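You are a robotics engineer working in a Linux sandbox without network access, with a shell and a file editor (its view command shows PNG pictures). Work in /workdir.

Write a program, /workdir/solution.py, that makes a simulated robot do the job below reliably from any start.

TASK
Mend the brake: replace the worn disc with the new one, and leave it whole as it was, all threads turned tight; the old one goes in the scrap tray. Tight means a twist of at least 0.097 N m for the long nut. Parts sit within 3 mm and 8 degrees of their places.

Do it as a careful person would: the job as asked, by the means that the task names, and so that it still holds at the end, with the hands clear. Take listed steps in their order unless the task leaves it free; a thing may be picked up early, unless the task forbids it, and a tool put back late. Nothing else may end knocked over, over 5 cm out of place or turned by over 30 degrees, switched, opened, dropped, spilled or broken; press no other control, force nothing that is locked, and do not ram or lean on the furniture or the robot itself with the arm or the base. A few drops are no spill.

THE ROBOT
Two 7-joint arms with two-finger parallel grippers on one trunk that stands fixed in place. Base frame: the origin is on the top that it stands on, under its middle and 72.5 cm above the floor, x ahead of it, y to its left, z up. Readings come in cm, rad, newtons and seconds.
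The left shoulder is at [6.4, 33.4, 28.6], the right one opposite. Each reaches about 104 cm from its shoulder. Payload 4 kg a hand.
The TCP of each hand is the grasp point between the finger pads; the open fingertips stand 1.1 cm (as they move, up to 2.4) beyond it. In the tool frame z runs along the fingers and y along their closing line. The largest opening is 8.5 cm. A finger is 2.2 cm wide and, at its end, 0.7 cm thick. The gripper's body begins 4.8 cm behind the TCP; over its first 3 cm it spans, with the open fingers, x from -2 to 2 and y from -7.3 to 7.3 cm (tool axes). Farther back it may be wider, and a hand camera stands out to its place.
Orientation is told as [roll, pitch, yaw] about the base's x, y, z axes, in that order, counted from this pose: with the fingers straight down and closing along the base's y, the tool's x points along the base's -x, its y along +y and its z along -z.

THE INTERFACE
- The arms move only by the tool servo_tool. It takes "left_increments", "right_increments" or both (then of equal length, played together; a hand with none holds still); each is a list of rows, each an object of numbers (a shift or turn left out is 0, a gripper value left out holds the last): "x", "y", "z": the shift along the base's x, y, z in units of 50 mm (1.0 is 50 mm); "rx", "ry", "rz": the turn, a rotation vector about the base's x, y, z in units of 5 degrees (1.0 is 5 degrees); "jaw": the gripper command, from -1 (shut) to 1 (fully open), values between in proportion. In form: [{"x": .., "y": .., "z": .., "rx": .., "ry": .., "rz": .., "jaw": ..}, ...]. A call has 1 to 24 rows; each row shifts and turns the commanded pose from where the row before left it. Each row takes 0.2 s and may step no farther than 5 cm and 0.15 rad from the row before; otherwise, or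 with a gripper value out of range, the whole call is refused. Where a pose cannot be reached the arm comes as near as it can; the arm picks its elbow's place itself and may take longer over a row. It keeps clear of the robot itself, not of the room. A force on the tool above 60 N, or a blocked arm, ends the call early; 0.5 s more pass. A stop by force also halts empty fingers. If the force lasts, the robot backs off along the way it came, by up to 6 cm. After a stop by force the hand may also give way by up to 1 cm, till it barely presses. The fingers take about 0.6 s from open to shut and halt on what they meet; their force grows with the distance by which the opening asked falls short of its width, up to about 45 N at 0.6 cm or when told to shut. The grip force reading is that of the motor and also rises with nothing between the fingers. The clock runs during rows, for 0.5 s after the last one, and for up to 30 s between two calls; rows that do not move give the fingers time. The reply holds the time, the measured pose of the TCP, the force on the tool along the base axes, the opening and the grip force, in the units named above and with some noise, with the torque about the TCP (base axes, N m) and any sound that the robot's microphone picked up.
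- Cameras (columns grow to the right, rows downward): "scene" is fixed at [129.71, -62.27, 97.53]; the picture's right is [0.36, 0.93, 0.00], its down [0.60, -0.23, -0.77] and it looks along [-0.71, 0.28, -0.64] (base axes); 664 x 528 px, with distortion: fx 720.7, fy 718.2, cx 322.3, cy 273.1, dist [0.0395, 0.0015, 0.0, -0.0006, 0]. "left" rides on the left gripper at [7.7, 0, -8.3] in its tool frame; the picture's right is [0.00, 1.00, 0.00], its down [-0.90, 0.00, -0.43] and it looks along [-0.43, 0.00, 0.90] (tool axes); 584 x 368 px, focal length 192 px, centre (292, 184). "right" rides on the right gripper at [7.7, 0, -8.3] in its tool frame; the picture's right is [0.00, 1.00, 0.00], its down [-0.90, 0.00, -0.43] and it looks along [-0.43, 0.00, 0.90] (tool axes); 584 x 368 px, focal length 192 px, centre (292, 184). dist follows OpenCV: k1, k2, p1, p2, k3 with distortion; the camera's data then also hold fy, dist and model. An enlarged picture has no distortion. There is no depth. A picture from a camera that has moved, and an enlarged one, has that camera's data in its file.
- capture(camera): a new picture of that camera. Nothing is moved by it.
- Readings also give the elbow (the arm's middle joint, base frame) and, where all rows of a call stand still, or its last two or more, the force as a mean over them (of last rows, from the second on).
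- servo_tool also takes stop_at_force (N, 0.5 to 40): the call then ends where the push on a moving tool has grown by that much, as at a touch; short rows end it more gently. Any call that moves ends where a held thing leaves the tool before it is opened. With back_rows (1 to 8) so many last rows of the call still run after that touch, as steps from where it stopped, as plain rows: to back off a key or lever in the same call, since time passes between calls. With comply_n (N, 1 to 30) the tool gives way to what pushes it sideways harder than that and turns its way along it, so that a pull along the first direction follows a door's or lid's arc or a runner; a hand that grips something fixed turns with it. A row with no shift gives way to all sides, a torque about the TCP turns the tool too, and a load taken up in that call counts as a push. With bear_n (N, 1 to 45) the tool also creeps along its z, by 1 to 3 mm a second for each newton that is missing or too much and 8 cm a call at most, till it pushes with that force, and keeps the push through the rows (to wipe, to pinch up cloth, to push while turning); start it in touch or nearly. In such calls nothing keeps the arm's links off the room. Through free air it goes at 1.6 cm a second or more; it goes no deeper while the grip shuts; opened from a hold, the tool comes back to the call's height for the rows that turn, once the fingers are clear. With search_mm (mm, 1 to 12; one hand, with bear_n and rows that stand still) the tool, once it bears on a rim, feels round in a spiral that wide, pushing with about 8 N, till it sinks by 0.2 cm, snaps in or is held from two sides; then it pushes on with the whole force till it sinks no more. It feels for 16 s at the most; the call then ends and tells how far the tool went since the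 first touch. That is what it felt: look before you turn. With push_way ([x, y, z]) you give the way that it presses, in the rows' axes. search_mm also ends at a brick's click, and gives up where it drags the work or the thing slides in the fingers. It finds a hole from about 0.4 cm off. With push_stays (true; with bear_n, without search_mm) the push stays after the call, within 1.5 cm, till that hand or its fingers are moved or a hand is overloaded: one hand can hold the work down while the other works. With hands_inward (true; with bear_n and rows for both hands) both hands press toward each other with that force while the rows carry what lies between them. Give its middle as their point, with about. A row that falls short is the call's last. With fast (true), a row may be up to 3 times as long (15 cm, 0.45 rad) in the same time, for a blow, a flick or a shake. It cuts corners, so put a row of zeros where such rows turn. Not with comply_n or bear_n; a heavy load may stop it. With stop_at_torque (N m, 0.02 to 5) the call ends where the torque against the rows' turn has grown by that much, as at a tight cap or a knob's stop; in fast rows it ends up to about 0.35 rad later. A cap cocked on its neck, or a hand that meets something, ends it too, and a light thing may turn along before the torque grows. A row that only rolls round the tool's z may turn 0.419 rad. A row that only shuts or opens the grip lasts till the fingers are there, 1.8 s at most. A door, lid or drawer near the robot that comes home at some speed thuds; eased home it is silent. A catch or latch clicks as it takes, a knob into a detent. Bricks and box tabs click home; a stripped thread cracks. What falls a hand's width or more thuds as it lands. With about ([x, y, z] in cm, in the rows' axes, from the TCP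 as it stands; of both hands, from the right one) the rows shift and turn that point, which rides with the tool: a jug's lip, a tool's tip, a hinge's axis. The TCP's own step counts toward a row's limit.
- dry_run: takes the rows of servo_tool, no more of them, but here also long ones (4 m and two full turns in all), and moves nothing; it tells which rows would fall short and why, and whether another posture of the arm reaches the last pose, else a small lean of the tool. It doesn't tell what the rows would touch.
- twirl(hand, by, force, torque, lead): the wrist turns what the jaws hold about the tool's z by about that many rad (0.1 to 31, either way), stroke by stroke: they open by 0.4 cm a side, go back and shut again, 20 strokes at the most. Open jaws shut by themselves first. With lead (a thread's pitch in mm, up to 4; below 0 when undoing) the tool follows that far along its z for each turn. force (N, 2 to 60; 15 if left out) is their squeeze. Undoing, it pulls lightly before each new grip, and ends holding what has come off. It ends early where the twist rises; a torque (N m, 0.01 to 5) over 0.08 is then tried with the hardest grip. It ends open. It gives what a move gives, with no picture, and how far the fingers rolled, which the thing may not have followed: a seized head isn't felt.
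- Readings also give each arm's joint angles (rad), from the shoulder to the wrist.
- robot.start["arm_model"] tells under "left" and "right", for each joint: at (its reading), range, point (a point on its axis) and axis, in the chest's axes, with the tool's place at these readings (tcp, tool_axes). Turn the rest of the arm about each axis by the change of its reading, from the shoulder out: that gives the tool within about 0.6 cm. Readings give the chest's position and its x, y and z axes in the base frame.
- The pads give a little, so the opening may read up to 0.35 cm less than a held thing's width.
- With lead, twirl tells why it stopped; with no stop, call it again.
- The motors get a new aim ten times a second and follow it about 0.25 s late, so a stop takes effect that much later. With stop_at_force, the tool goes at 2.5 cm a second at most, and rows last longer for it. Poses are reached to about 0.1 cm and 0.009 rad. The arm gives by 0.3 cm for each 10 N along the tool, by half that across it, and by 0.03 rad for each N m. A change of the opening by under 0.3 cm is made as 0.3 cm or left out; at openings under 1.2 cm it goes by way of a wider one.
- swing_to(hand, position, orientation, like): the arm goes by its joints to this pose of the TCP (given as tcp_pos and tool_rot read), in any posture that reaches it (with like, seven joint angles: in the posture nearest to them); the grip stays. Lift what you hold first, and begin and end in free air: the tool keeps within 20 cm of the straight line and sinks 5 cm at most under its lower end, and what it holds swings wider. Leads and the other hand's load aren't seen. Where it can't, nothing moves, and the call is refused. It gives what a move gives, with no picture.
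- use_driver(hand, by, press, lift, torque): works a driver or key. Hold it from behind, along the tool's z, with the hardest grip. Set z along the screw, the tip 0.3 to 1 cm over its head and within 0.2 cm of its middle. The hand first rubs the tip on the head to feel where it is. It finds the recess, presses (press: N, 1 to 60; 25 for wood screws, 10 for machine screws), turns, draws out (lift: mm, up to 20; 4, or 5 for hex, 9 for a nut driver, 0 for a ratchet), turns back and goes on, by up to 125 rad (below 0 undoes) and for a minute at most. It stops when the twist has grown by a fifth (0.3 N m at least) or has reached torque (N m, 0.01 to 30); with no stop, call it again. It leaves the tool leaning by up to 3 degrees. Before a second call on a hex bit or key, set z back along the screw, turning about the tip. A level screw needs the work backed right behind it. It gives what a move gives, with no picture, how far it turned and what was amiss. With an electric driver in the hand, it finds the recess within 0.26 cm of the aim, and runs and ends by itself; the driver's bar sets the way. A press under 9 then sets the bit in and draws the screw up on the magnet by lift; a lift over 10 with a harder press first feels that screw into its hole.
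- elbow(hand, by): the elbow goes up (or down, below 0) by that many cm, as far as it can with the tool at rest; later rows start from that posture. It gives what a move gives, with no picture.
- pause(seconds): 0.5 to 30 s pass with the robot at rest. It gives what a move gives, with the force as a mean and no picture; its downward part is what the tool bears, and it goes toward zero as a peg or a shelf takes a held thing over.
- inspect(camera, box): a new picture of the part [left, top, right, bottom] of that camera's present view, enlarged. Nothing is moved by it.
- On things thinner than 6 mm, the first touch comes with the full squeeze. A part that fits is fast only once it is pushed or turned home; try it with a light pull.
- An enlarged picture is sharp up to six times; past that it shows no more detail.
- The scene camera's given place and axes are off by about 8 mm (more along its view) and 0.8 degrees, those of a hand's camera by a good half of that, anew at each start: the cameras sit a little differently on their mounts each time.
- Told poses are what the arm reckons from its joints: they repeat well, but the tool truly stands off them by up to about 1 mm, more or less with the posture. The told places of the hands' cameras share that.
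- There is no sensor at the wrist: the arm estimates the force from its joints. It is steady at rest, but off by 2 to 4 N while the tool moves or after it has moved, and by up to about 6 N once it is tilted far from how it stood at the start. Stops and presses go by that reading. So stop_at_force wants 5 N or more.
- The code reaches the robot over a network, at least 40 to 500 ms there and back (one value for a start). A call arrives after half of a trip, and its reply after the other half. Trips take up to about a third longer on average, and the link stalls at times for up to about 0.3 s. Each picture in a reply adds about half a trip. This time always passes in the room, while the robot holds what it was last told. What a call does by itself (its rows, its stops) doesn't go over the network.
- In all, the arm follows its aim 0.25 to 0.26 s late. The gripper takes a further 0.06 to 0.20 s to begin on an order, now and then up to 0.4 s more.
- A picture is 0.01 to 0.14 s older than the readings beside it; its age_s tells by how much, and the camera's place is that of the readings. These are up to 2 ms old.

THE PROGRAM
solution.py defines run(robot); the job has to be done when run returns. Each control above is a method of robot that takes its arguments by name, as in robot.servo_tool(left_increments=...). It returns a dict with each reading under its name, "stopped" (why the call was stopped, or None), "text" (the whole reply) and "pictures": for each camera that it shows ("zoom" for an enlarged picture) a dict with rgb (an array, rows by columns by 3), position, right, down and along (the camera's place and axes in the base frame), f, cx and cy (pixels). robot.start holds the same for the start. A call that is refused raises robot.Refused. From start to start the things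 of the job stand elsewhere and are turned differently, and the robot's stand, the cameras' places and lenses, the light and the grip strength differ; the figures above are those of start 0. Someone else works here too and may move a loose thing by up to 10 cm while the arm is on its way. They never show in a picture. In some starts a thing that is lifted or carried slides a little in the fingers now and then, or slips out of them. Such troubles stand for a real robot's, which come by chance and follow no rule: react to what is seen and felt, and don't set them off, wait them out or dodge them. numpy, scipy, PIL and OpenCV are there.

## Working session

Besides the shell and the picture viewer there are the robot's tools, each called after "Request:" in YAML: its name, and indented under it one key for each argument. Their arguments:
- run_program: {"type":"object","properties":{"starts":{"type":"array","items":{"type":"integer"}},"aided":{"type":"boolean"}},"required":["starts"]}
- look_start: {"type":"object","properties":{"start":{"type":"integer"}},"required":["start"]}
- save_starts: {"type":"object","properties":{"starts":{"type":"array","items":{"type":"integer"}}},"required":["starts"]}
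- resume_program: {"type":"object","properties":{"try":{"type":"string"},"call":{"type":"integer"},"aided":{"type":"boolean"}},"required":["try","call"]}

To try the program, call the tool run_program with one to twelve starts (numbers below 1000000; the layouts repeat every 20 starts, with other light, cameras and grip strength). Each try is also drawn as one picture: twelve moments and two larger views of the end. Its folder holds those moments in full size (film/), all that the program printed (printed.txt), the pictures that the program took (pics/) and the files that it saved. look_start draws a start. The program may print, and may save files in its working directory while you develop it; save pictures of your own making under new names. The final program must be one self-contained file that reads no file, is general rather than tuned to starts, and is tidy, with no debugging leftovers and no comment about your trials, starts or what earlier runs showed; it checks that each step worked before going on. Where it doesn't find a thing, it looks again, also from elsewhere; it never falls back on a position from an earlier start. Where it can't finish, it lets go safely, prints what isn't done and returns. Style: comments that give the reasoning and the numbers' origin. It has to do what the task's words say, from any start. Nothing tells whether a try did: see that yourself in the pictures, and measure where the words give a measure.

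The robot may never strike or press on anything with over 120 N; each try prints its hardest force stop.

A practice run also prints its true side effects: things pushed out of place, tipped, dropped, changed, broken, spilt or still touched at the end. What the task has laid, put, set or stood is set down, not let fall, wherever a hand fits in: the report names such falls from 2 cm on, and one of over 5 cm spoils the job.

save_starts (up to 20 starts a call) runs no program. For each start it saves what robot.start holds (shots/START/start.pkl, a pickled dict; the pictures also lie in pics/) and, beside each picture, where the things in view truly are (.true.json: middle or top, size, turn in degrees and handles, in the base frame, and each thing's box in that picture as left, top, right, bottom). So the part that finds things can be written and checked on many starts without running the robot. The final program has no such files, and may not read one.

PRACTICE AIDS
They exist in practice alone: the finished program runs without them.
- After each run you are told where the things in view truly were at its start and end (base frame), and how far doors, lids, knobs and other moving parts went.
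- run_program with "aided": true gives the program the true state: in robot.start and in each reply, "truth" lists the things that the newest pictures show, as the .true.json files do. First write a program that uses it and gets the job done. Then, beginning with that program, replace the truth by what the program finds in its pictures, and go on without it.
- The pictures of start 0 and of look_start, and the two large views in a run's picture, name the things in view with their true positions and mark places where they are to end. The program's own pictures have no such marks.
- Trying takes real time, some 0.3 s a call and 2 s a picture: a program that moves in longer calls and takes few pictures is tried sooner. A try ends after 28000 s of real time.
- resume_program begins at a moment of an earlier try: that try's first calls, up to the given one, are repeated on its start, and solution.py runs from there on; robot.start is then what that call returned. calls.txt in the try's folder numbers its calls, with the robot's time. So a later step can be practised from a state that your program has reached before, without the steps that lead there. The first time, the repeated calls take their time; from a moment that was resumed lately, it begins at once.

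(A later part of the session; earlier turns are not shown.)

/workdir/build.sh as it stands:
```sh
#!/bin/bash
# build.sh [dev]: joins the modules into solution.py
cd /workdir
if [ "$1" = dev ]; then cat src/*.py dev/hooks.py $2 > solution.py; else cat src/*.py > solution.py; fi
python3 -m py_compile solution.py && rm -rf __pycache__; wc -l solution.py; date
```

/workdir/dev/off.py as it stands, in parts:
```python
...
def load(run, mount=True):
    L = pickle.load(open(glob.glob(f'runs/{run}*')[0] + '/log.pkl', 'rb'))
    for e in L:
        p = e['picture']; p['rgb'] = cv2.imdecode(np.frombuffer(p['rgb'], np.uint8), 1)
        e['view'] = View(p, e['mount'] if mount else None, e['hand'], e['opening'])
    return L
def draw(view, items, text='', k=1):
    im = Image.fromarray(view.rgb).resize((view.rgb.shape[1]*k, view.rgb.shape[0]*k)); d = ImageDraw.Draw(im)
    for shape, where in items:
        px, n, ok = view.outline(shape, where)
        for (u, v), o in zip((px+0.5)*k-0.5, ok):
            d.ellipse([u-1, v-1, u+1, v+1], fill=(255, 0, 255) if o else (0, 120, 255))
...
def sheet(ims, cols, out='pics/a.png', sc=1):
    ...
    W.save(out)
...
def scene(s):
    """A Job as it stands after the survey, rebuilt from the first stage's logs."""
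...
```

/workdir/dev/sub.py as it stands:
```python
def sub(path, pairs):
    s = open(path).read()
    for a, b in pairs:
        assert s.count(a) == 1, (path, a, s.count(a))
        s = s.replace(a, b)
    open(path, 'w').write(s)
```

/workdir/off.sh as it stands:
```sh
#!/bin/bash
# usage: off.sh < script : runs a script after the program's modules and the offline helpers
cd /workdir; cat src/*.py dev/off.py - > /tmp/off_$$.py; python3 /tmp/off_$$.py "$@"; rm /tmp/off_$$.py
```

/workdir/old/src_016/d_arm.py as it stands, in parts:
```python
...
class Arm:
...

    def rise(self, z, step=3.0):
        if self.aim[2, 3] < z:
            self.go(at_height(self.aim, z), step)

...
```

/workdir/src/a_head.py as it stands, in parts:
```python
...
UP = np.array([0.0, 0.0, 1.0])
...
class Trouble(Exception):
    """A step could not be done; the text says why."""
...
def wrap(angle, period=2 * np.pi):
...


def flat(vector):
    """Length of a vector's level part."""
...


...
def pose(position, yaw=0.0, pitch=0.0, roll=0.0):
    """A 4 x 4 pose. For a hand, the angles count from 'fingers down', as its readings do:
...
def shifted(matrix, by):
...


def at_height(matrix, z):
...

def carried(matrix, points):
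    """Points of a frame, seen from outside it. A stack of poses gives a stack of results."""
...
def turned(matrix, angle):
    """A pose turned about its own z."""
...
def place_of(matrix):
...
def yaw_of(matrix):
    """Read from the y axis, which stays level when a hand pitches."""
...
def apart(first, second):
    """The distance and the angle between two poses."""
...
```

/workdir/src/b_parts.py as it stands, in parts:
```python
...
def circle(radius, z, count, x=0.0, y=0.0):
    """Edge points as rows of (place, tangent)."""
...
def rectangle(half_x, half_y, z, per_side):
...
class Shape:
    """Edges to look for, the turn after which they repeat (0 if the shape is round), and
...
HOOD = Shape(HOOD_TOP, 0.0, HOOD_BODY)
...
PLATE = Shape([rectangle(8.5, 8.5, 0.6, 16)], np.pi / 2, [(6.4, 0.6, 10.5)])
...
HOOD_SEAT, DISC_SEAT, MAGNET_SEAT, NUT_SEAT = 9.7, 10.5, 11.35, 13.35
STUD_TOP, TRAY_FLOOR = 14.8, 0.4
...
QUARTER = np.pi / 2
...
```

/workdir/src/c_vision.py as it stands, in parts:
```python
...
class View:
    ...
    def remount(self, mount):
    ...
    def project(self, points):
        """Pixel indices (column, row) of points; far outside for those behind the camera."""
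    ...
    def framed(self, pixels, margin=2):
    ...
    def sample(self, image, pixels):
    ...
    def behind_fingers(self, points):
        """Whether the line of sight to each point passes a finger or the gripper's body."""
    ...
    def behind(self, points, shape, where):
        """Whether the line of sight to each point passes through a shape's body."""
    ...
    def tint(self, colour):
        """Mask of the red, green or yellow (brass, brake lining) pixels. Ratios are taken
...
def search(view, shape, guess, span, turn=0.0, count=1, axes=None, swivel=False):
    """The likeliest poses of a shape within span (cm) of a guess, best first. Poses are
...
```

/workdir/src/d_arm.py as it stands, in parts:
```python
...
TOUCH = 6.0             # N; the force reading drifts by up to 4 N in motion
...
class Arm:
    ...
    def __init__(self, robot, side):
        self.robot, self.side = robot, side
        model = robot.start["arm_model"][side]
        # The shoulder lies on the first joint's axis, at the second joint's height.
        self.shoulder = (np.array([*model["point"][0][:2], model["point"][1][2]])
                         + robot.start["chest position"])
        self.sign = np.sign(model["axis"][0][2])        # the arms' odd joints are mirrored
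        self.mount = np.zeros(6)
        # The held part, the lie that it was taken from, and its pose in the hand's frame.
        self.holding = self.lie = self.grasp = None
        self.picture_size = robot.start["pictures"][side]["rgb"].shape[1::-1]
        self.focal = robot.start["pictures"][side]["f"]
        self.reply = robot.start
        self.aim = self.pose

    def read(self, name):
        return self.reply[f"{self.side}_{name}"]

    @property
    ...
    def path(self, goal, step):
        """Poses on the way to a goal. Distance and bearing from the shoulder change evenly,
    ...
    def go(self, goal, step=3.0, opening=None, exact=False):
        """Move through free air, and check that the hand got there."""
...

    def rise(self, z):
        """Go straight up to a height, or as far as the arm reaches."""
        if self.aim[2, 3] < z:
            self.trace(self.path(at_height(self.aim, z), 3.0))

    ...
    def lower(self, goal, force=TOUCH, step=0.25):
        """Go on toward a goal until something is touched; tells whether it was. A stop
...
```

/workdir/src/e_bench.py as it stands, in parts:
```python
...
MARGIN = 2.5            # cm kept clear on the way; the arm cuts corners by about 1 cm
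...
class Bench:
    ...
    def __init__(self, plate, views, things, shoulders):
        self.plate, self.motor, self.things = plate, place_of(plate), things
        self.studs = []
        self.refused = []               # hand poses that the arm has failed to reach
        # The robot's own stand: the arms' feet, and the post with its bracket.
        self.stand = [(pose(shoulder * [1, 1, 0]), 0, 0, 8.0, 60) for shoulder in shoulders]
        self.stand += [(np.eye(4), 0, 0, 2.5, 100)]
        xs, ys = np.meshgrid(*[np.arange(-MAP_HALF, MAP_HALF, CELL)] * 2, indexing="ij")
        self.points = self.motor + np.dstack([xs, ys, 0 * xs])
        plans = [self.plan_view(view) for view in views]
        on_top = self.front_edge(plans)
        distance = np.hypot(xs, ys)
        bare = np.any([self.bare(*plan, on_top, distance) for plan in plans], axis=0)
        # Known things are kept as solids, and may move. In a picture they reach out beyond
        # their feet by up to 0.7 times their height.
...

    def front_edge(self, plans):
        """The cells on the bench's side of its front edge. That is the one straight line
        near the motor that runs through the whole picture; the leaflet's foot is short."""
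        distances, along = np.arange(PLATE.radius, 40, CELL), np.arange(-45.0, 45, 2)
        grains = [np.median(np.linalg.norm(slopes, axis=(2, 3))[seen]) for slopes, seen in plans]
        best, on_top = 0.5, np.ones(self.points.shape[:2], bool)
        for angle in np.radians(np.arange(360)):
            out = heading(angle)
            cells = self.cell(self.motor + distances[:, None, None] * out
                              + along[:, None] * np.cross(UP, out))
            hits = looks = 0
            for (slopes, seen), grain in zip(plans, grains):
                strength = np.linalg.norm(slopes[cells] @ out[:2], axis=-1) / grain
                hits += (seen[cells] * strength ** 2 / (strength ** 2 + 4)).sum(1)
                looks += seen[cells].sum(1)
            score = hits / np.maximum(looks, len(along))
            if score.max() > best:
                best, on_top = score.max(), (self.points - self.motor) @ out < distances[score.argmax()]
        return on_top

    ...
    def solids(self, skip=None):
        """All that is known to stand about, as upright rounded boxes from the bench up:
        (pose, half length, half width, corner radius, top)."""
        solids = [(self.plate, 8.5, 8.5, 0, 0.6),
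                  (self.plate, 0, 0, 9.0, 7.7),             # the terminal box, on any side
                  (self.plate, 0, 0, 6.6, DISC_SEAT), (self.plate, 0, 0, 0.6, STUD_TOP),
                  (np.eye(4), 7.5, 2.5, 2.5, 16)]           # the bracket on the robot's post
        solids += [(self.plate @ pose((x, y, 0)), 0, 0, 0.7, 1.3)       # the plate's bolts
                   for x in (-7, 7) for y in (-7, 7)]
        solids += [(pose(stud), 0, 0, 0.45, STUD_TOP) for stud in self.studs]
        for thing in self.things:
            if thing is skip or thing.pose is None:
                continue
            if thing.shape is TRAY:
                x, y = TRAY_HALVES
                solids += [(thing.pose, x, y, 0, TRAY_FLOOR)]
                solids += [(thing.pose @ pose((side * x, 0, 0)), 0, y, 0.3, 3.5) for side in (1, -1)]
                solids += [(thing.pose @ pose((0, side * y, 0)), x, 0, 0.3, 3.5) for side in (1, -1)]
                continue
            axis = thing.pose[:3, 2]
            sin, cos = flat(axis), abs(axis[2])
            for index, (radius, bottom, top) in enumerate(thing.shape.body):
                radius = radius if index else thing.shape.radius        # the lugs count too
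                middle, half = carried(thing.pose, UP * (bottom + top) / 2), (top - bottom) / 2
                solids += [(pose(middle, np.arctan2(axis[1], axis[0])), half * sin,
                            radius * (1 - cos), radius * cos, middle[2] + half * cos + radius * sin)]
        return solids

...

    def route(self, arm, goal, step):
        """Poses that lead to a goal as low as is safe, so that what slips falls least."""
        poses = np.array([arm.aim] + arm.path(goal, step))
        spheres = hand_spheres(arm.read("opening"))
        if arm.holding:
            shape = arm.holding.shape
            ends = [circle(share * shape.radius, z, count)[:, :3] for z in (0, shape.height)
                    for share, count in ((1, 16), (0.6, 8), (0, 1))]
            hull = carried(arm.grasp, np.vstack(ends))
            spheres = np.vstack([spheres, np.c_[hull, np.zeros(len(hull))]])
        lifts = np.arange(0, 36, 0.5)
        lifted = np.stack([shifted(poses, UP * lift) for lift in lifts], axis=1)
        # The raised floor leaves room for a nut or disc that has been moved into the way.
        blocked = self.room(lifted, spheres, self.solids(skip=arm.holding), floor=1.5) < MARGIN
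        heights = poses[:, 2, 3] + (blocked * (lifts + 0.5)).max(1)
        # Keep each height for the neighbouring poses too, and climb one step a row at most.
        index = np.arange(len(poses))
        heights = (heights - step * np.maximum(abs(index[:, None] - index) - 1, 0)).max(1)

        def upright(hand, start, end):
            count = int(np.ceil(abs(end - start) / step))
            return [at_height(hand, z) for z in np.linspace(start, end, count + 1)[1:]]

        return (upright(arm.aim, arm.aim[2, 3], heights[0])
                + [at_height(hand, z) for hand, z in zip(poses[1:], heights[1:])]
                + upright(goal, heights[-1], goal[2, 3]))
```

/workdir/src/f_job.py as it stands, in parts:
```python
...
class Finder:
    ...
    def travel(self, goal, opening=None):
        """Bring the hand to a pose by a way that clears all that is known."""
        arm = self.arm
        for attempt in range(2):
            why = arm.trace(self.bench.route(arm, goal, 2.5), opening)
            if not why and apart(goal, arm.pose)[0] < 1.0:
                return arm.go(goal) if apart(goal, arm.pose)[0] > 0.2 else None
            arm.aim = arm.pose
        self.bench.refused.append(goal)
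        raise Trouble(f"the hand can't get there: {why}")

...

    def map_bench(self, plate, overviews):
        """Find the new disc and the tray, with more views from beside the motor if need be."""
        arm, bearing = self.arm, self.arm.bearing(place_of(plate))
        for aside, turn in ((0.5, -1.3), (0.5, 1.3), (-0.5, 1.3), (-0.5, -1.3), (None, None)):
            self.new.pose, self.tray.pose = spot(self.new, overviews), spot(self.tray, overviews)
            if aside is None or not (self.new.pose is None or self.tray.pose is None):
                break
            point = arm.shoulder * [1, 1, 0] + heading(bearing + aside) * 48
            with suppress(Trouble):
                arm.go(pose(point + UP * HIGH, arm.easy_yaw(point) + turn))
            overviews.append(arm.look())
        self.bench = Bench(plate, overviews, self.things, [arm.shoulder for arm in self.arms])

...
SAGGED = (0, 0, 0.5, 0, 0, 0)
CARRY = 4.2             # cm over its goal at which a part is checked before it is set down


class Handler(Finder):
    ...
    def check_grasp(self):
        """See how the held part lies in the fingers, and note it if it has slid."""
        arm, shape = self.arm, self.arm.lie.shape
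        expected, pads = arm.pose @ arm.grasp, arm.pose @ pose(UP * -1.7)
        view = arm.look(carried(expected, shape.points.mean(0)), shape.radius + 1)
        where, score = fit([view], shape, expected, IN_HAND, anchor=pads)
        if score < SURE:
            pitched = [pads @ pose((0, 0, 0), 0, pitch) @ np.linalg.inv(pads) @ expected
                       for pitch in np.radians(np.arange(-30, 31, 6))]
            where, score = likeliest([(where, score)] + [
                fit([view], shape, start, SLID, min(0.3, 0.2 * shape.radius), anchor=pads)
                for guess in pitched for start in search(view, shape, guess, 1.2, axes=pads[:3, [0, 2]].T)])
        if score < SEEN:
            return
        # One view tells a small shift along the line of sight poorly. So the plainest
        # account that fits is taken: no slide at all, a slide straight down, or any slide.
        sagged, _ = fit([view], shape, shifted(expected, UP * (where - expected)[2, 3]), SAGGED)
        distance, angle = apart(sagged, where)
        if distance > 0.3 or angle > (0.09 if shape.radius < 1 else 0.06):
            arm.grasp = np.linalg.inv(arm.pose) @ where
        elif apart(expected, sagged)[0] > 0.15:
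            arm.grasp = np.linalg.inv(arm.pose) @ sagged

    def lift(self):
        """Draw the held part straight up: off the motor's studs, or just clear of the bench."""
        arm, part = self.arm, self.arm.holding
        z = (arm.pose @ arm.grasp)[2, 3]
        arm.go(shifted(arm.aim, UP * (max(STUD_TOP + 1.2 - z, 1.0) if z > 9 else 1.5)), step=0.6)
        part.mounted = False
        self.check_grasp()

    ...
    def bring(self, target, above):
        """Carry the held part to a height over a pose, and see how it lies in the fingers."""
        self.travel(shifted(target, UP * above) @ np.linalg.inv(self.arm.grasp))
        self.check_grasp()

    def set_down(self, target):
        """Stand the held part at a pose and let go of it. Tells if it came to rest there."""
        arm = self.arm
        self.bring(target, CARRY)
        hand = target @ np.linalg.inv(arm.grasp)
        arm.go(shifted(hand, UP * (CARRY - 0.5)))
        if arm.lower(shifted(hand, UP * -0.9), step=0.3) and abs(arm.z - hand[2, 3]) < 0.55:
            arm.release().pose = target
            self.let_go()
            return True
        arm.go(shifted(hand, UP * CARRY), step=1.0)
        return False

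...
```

```bash
cd /workdir && ./off.sh <<'E'
L=load('020_start27')
ims=[draw(L[k]['view'],[(HOOD,L[k]['hand']@L[k]['grasp'])],str(k)) for k in (7,8,9,10)]
fs=sorted(glob.glob('runs/020_start27/film/*'))
print(fs)
ims+= [Image.open(f).convert('RGB').resize((584,438)) for f in fs[4:6]]
sheet(ims,3)
E
grep -h "CHANGED" runs/020_*/log.txt | grep -v nut | cut -c1-200
```

```text
['runs/020_start27/film/00_0s.png', 'runs/020_start27/film/01_17s.png', 'runs/020_start27/film/02_31s.png', 'runs/020_start27/film/03_45s.png', 'runs/020_start27/film/04_57s.png', 'runs/020_start27/film/05_68s.png', 'runs/020_start27/film/06_81s.png', 'runs/020_start27/film/07_93s.png', 'runs/020_start27/film/08_104s.png', 'runs/020_start27/film/09_117s.png', 'runs/020_start27/film/10_133s.png', 'runs/020_start27/film/11_147s.png']
 check_grasp magnet 0.69/0.91 fit [-0.04,-0.04,-5.14]@[147.0,-0.4,0.2] was [0.01,-0.0,-5.05]@[150.4,0.1,-0.4] CHANGED [-0.04,-0.04,-5.14]@[147.0,-0.4,0.2]
 check_grasp hood 0.92/0.92 fit [0.05,-0.07,-9.36]@[165.4,0.4,0.4] was [0.08,-0.0,-9.34]@[165.4,0.3,0.3] CHANGED [0.08,-0.0,-9.49]@[165.4,0.3,0.3]
 check_grasp hood 0.49/0.89 fit [-0.06,0.42,-9.3]@[-120.4,1.9,-1.6] was [-0.02,-0.0,-9.44]@[-120.2,-0.1,-0.1] CHANGED [-0.06,0.42,-9.3]@[-120.4,1.9,-1.6]
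 check_grasp hood 0.85/0.85 fit [0.03,0.06,-9.39]@[-120.0,0.2,0.1] was [-0.0,-0.0,-9.44]@[-120.0,0.2,0.1] CHANGED [-0.0,-0.0,-9.28]@[-120.0,0.2,0.1]
 check_grasp magnet 0.41/0.88 fit [0.01,0.03,-5.55]@[168.5,-0.4,0.3] was [-0.02,-0.0,-4.96]@[165.2,-0.0,-0.1] CHANGED [-0.02,-0.0,-5.45]@[165.2,-0.0,-0.1]
 check_grasp hood 0.29/0.85 fit [-1.1,0.46,-9.26]@[-104.6,0.5,-9.2] was [0.09,-0.0,-9.43]@[-104.8,0.2,0.2] CHANGED [-1.1,0.46,-9.26]@[-104.6,0.5,-9.2]
 check_grasp magnet 0.89/0.89 fit [-0.4,0.1,-5.14]@[-135.1,-3.6,-3.4] was [-0.33,-0.0,-5.04]@[-135.0,-3.5,-3.4] CHANGED [-0.34,-0.0,-5.2]@[-135.0,-3.5,-3.4]
 check_grasp hood 0.93/0.93 fit [-0.0,0.07,-9.38]@[-105.0,-0.2,-0.4] was [-0.04,-0.0,-9.43]@[-105.0,-0.2,-0.2] CHANGED [-0.04,0.0,-9.23]@[-105.0,-0.2,-0.2]
 check_grasp hood 0.45/0.93 fit [-0.08,-0.67,-9.27]@[105.5,4.4,1.6] was [0.0,0.0,-9.42]@[105.2,0.1,0.0] CHANGED [-0.08,-0.67,-9.27]@[105.5,4.4,1.6]
 check_grasp hood 0.35/0.88 fit [0.02,-0.02,-10.07]@[105.4,-0.0,-0.1] was [0.04,0.0,-9.41]@[105.4,0.2,-0.1] CHANGED [0.04,-0.0,-10.07]@[105.4,0.2,-0.1]
 check_grasp hood 0.36/0.90 fit [1.77,0.06,-9.14]@[164.6,13.7,-3.8] was [0.02,-0.0,-9.35]@[165.1,0.1,-0.1] CHANGED [1.77,0.06,-9.14]@[164.6,13.7,-3.8]
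 check_grasp hood 0.25/0.92 fit [1.92,0.05,-9.17]@[164.4,13.9,-4.5] was [0.03,-0.0,-9.4]@[165.0,0.1,-0.1] CHANGED [1.92,0.05,-9.17]@[164.4,13.9,-4.5]
 check_grasp hood 0.90/0.90 fit [0.0,-0.1,-9.44]@[164.9,0.1,0.2] was [-0.0,-0.0,-9.41]@[164.9,0.1,0.3] CHANGED [-0.0,-0.0,-9.6]@[164.9,0.1,0.3]
```

View /workdir/pics/a.png

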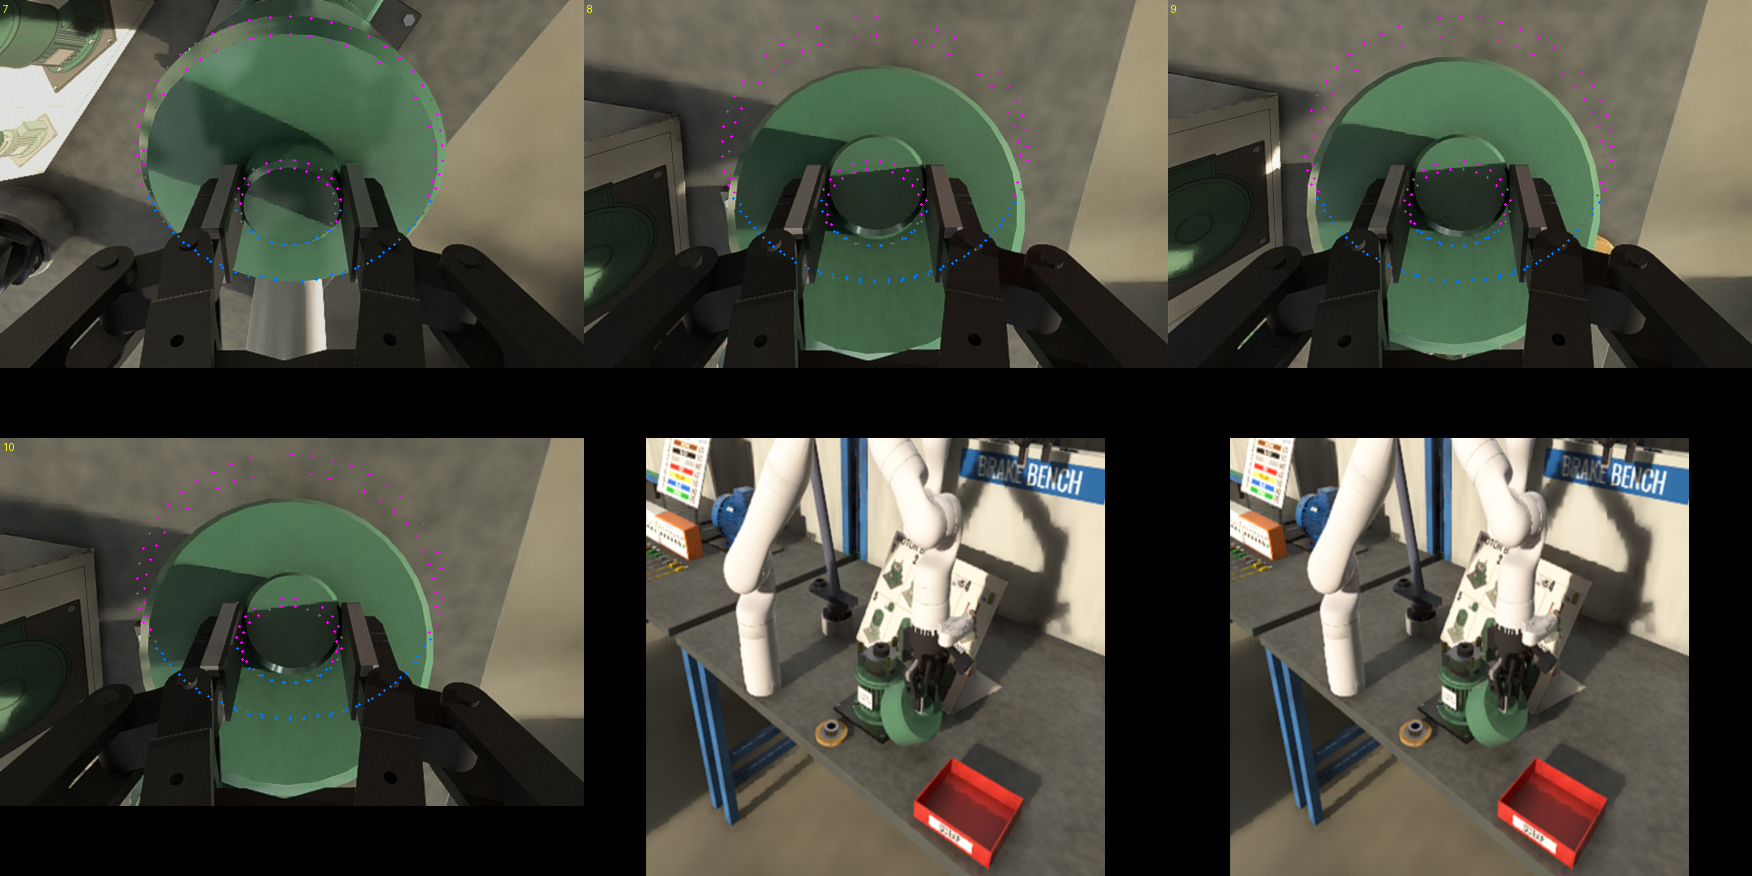

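```bash
cd /workdir && grep -h "press<" runs/020_*/log.txt | grep -v snap | cut -c1-300 | head; echo; grep -h "press<" runs/020_*/log.txt | grep -c snap; python3 - <<'E'
import glob,re
for f in sorted(glob.glob('runs/020_*/log.txt')):
    L=open(f).read().split('\n'); out=[]; tot=0
    for i,l in enumerate(L):
        if 'twirl<tighten' in l:
            tot+=float(re.search(r'rolled: ([\d.]+)',l).group(1))
            if 'torque asked' in l: out.append(f'{tot:.0f}'); tot=0
        if l.startswith(' put_on') and 'locate' in L[i-1]: out.append(L[i-1][-5:-1])
    low=[re.search(r',([\d.]+)\] r',l).group(1) for l,m in zip(L,L[1:]) if 'lower<seat' in l and 'lower<seat' not in m]
    print(f[5:16],' '.join(out),'|',' '.join(low), L[-2])
E
./off.sh <<'E'
L=load('020_start27')
m=L[-1]['mount']
for e in L[:6]: e['view'].remount(m)
plate=pose((35.05,-18.01,0))
box=Shape([rectangle(1.5,3.0,7.7,10)],0)
ims=[]
for k in (0,1,5,3):
    v=L[k]['view']; ims.append(draw(v,[(Shape([circle(9,7.7,80)]),plate),(PLATE,plate)],str(k),2))
sheet(ims,2,sc=0.85)
E
```

```text
  #186 889s press<seat<put_on n2 {'push_way': [0,0,-1],'bear_n': 10,'search_mm': 4} p[35.14,-12.87,17.28] r[0.0,-0.009,-2.098] F[1.2,2.0,-0.3] o1.32 q[0.0,0.4,-0.7,2.0,0.3,0.9,0.1] stopped in row 2 (right hand): it sank and bears again, or is held from two sides; the commanded pose is now the measur
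  #137 831s press<seat<put_on n2 {'push_way': [0,0,-1],'bear_n': 10,'search_mm': 4} p[45.51,-18.25,13.95] r[0.003,-0.443,2.648] F[1.5,1.6,0.9] o3.4 q[0.1,0.7,-0.1,1.5,-0.2,1.3,-0.6] stopped in row 2 (right hand): it sank and bears again, or is held from two sides; the commanded pose is now the measu
  #153 866s press<seat<put_on n2 {'push_way': [0,0,-1],'bear_n': 10,'search_mm': 4} p[45.01,-17.96,16.33] r[0.005,-0.007,-2.918] F[0.3,-0.1,-4.6] o3.91 q[0.2,0.4,-0.2,1.8,0.1,0.9,-0.2] stopped in row 2 (right hand): it sank and bears again, or is held from two sides; the commanded pose is now the me
  #195 1064s press<seat<put_on n2 {'push_way': [0,0,-1],'bear_n': 10,'search_mm': 4} p[50.68,-20.54,17.35] r[-0.002,-0.022,-3.122] F[0.8,0.9,1.4] o1.31 q[0.3,0.5,-0.0,1.6,-0.0,1.0,-0.2] stopped in row 2 (right hand): it sank and bears again, or is held from two sides; the commanded pose is now the m
  #162 865s press<seat<put_on n2 {'push_way': [0,0,-1],'bear_n': 10,'search_mm': 4} p[54.95,-18.08,16.28] r[-0.008,-0.059,-2.93] F[0.1,-0.5,-5.3] o3.91 q[0.1,0.7,-0.3,1.4,0.2,1.1,-0.2] stopped in row 2 (right hand): it sank and bears again, or is held from two sides; the commanded pose is now the me
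  #138 815s press<seat<put_on n2 {'push_way': [0,0,-1],'bear_n': 10,'search_mm': 4} p[45.4,-18.14,13.97] r[0.0,-0.278,2.873] F[0.3,0.7,0.7] o3.39 q[0.2,0.6,-0.1,1.6,-0.1,1.2,-0.5] stopped in row 2 (right hand): it sank and bears again, or is held from two sides; the commanded pose is now the measure

11
020_start20 0.82 0.72 38 0.89 38 0.84 36 0.85 0.90 | 14.17 16.39 17.75 17.12 17.43 19.38 cpu 29.627986902
020_start22 0.84 0.79 37 0.91 38 0.91 37 0.84 0.87 | 13.75 16.47 17.28 17.35 17.38 19.19 cpu 22.026255152
020_start26 0.82 0.70 38 0.80 38 0.88 38 0.89 0.95 | 14.07 16.32 17.34 17.4 17.33 19.26 cpu 23.384162914
020_start27  |  cpu 11.091717726
020_start28 0.83 0.72 42 0.97 38 0.92 37 0.88 0.90 | 15.31 18.37 17.7 17.14 17.33 19.28 cpu 25.032237883
020_start29 0.93 0.82 38 0.87 37 0.87 38 0.85 0.91 | 13.87 16.38 17.32 17.41 17.37 19.23 cpu 22.816582721
020_start31 0.88 0.76 37 0.93 38 0.88 38 0.84 0.90 | 13.82 16.59 17.36 17.31 17.27 19.29 cpu 23.255007197
020_start33 0.85 0.74 38 0.91 37 0.89 38 0.91 0.92 | 13.96 16.43 17.32 17.83 17.32 19.21 cpu 23.81541568
020_start35 0.86 0.77 38 0.90 38 0.92 38 0.86 0.84 | 13.92 16.42 17.37 17.37 17.36 19.26 cpu 23.888235295
020_start37 0.91 0.80 38 0.84 38 0.83 38 0.84 0.90 | 13.8 16.63 17.49 17.34 17.38 19.93 cpu 34.035213648
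020_start38 0.93 0.75 38 0.89 38 0.82 38 0.91 0.92 | 13.87 18.15 17.32 17.45 17.39 19.27 cpu 24.799462355
020_start39 0.81 0.83 38 0.92 38 0.87 38 0.88 0.94 | 15.38 16.34 17.31 17.43 17.26 19.26 cpu 23.916177764
```

View /workdir/pics/a.png

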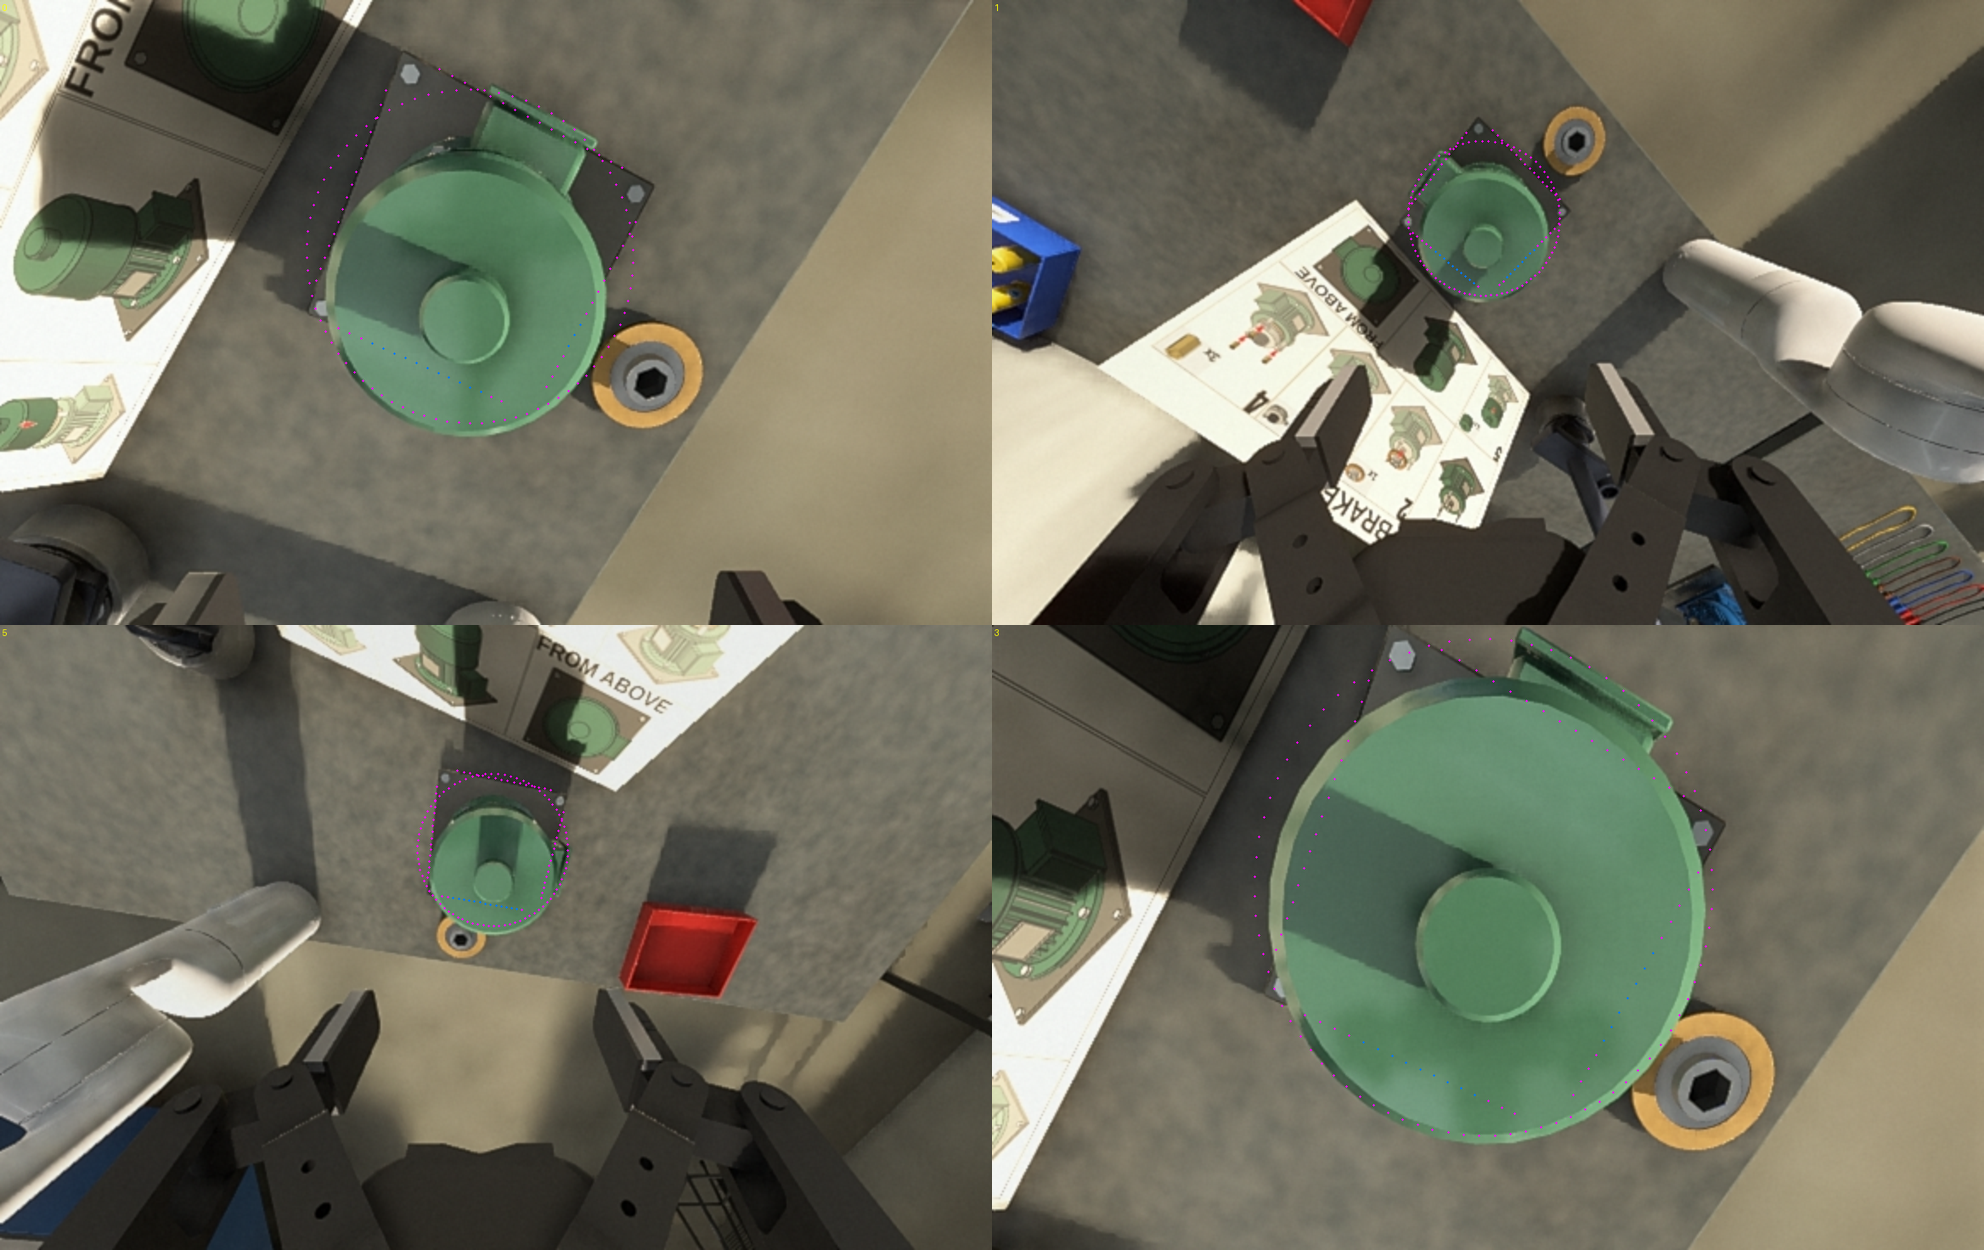

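```bash
cd /workdir && export PYTHONDONTWRITEBYTECODE=1 && python3 - <<'E'
import sys; sys.path.insert(0,'/workdir/dev')
from sub import sub
sub('src/e_bench.py', [('''        self.studs = []
''','''        self.studs = []
        # The terminal box is taken to be on each side of the motor that isn't seen to be free.
        self.box_sides = [side for side in (turned(plate, k * QUARTER) for k in range(4))
                          if not any(self.lacks_box(view, side) for view in views)]
'''),
('''    def front_edge(self, plans):''','''    def lacks_box(self, view, side):
        points = carried(side, [(8.6, y, 7.0) for y in (-1.5, 0, 1.5)])
        pixels = view.project(points)
        return (view.framed(pixels) & ~view.sample(view.tint("green"), pixels) & ~view.behind_fingers(points)
                & ~view.behind(points, HOOD, at_height(side, HOOD_SEAT))).all()

    def front_edge(self, plans):'''),
('''        solids = [(self.plate, 8.5, 8.5, 0, 0.6),
                  (self.plate, 0, 0, 9.0, 7.7),             # the terminal box, on any side
                  (self.plate, 0, 0, 6.6, DISC_SEAT), (self.plate, 0, 0, 0.6, STUD_TOP),
                  (np.eye(4), 7.5, 2.5, 2.5, 16)]           # the bracket on the robot's post
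''','''        solids = [(self.plate, 8.5, 8.5, 0, 0.6), (self.plate, 0, 0, 6.6, DISC_SEAT),
                  (self.plate, 0, 0, 0.6, STUD_TOP),        # the shaft
                  (np.eye(4), 7.5, 2.5, 2.5, 16)]           # the bracket on the robot's post
        solids += [(side @ pose((7, 0, 0)), 2.5, 3.3, 0, 7.8) for side in self.box_sides]
'''),
('''    def route(self, arm, goal, step):
        """Poses that lead to a goal as low as is safe, so that what slips falls least."""
        poses = np.array([arm.aim] + arm.path(goal, step))
        spheres''','''    def safe_heights(self, arm, poses):
        """For each hand pose, the least height from which on hand and load clear everything."""
        spheres'''),
('''            spheres = np.vstack([spheres, np.c_[hull, np.zeros(len(hull))]])
''','''            # A part that slides swings by up to 18 degrees; MARGIN covers half of that.
            spheres = np.vstack([spheres, np.c_[hull, np.full(len(hull), 0.16 * shape.height)]])
'''),
('''        heights = poses[:, 2, 3] + (blocked * (lifts + 0.5)).max(1)
''','''        return poses[:, 2, 3] + (blocked * (lifts + 0.5)).max(1)

    def route(self, arm, goal, step):
        """Poses that lead to a goal as low as is safe, so that what slips falls least."""
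        poses = np.array([arm.aim] + arm.path(goal, step))
        heights = self.safe_heights(arm, poses)
'''),
])
sub('src/d_arm.py', [('''                return
            self.aim = self.pose
        if distance''','''                return
            self.aim = self.pose
            if np.linalg.norm(self.read("ft_force")) > 2 * TOUCH:
                raise Trouble(f"the {self.side} hand is held up")
        if distance''')])
sub('src/f_job.py', [('''        self.bench.refused.append(goal)
        raise''','''        if flat(place_of(goal - arm.pose)) < 5:
            self.bench.refused.append(goal)
        raise'''),
('''np.arange(-30, 31, 6))]''','''np.arange(-60, 61, 6))]'''),
('''        elif apart(expected, sagged)[0] > 0.15:''','''        elif min(apart(expected, sagged)[0], apart(expected, where)[0]) > 0.2:'''),
('''        arm.go(shifted(arm.aim, UP * (max(STUD_TOP + 1.2 - z, 1.0) if z > 9 else 1.5)), step=0.6)
''','''        arm.rise(arm.aim[2, 3] + max(STUD_TOP + 1.2 - z if z > 9 else 0.0, 1.5), step=0.6)
'''),
('''        """Carry the held part to a height over a pose, and see how it lies in the fingers."""
        self.travel(shifted(target, UP * above) @ np.linalg.inv(self.arm.grasp))
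''','''        """Carry the held part to some way above a pose, and see how it lies in the fingers.
        It stays clear of the things around until then, since it may have slid."""
        hand = shifted(target, UP * above) @ np.linalg.inv(self.arm.grasp)
        self.travel(at_height(hand, self.bench.safe_heights(self.arm, hand[None])[0]))
'''),
('''        self.bring(target, CARRY)
        hand = target @ np.linalg.inv(arm.grasp)
        arm.go(shifted(hand, UP * (CARRY - 0.5)))
        if arm.lower(shifted(hand, UP * -0.9), step=0.3)''','''        self.bring(target, 3.0)
        hand = target @ np.linalg.inv(arm.grasp)
        above = at_height(hand, max(arm.z - 0.5, hand[2, 3] + 3.0))
        arm.go(above)
        if arm.lower(shifted(hand, UP * -0.9), step=0.4)'''),
('''        arm.go(shifted(hand, UP * CARRY), step=1.0)
''','''        arm.rise(above[2, 3], step=1.0)
'''),
('''CARRY = 4.2             # cm over its goal at which a part is checked before it is set down
''',''),
('''    def map_bench(self, plate, overviews):''','''    def map_bench(self, plate, overviews):'''),
])
sub('src/d_arm.py', [('''    def rise(self, z):''','''    def rise(self, z, step=3.0):'''),('''at_height(self.aim, z), 3.0))''','''at_height(self.aim, z), step))''')])
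E
./off.sh <<'E'
for s in range(20):
    job, over, T = scene(s); b=job.bench
    print(s, round(np.degrees(yaw_of(b.plate))), [round(np.degrees(wrap(yaw_of(x)-yaw_of(b.plate)))) for x in b.box_sides])
E
```

```text
0 0 [0]
1 0 [0]
2 0 [0]
3 0 [0]
4 0 [0]
5 0 [0]
6 0 [0]
7 0 [0]
8 0 [0]
9 0 [0]
10 0 [0]
11 90 [0]
12 0 [0]
13 0 [0]
14 0 [0]
15 90 [0]
16 0 [0]
17 90 [0]
18 0 [0]
19 0 [0]
```

```bash
cd /workdir && echo "CHAOS.update(p=0.35, most=5)" > dev/chaos.py && ./build.sh dev dev/chaos.py
```

```text
2005 solution.py
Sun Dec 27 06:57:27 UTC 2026
```

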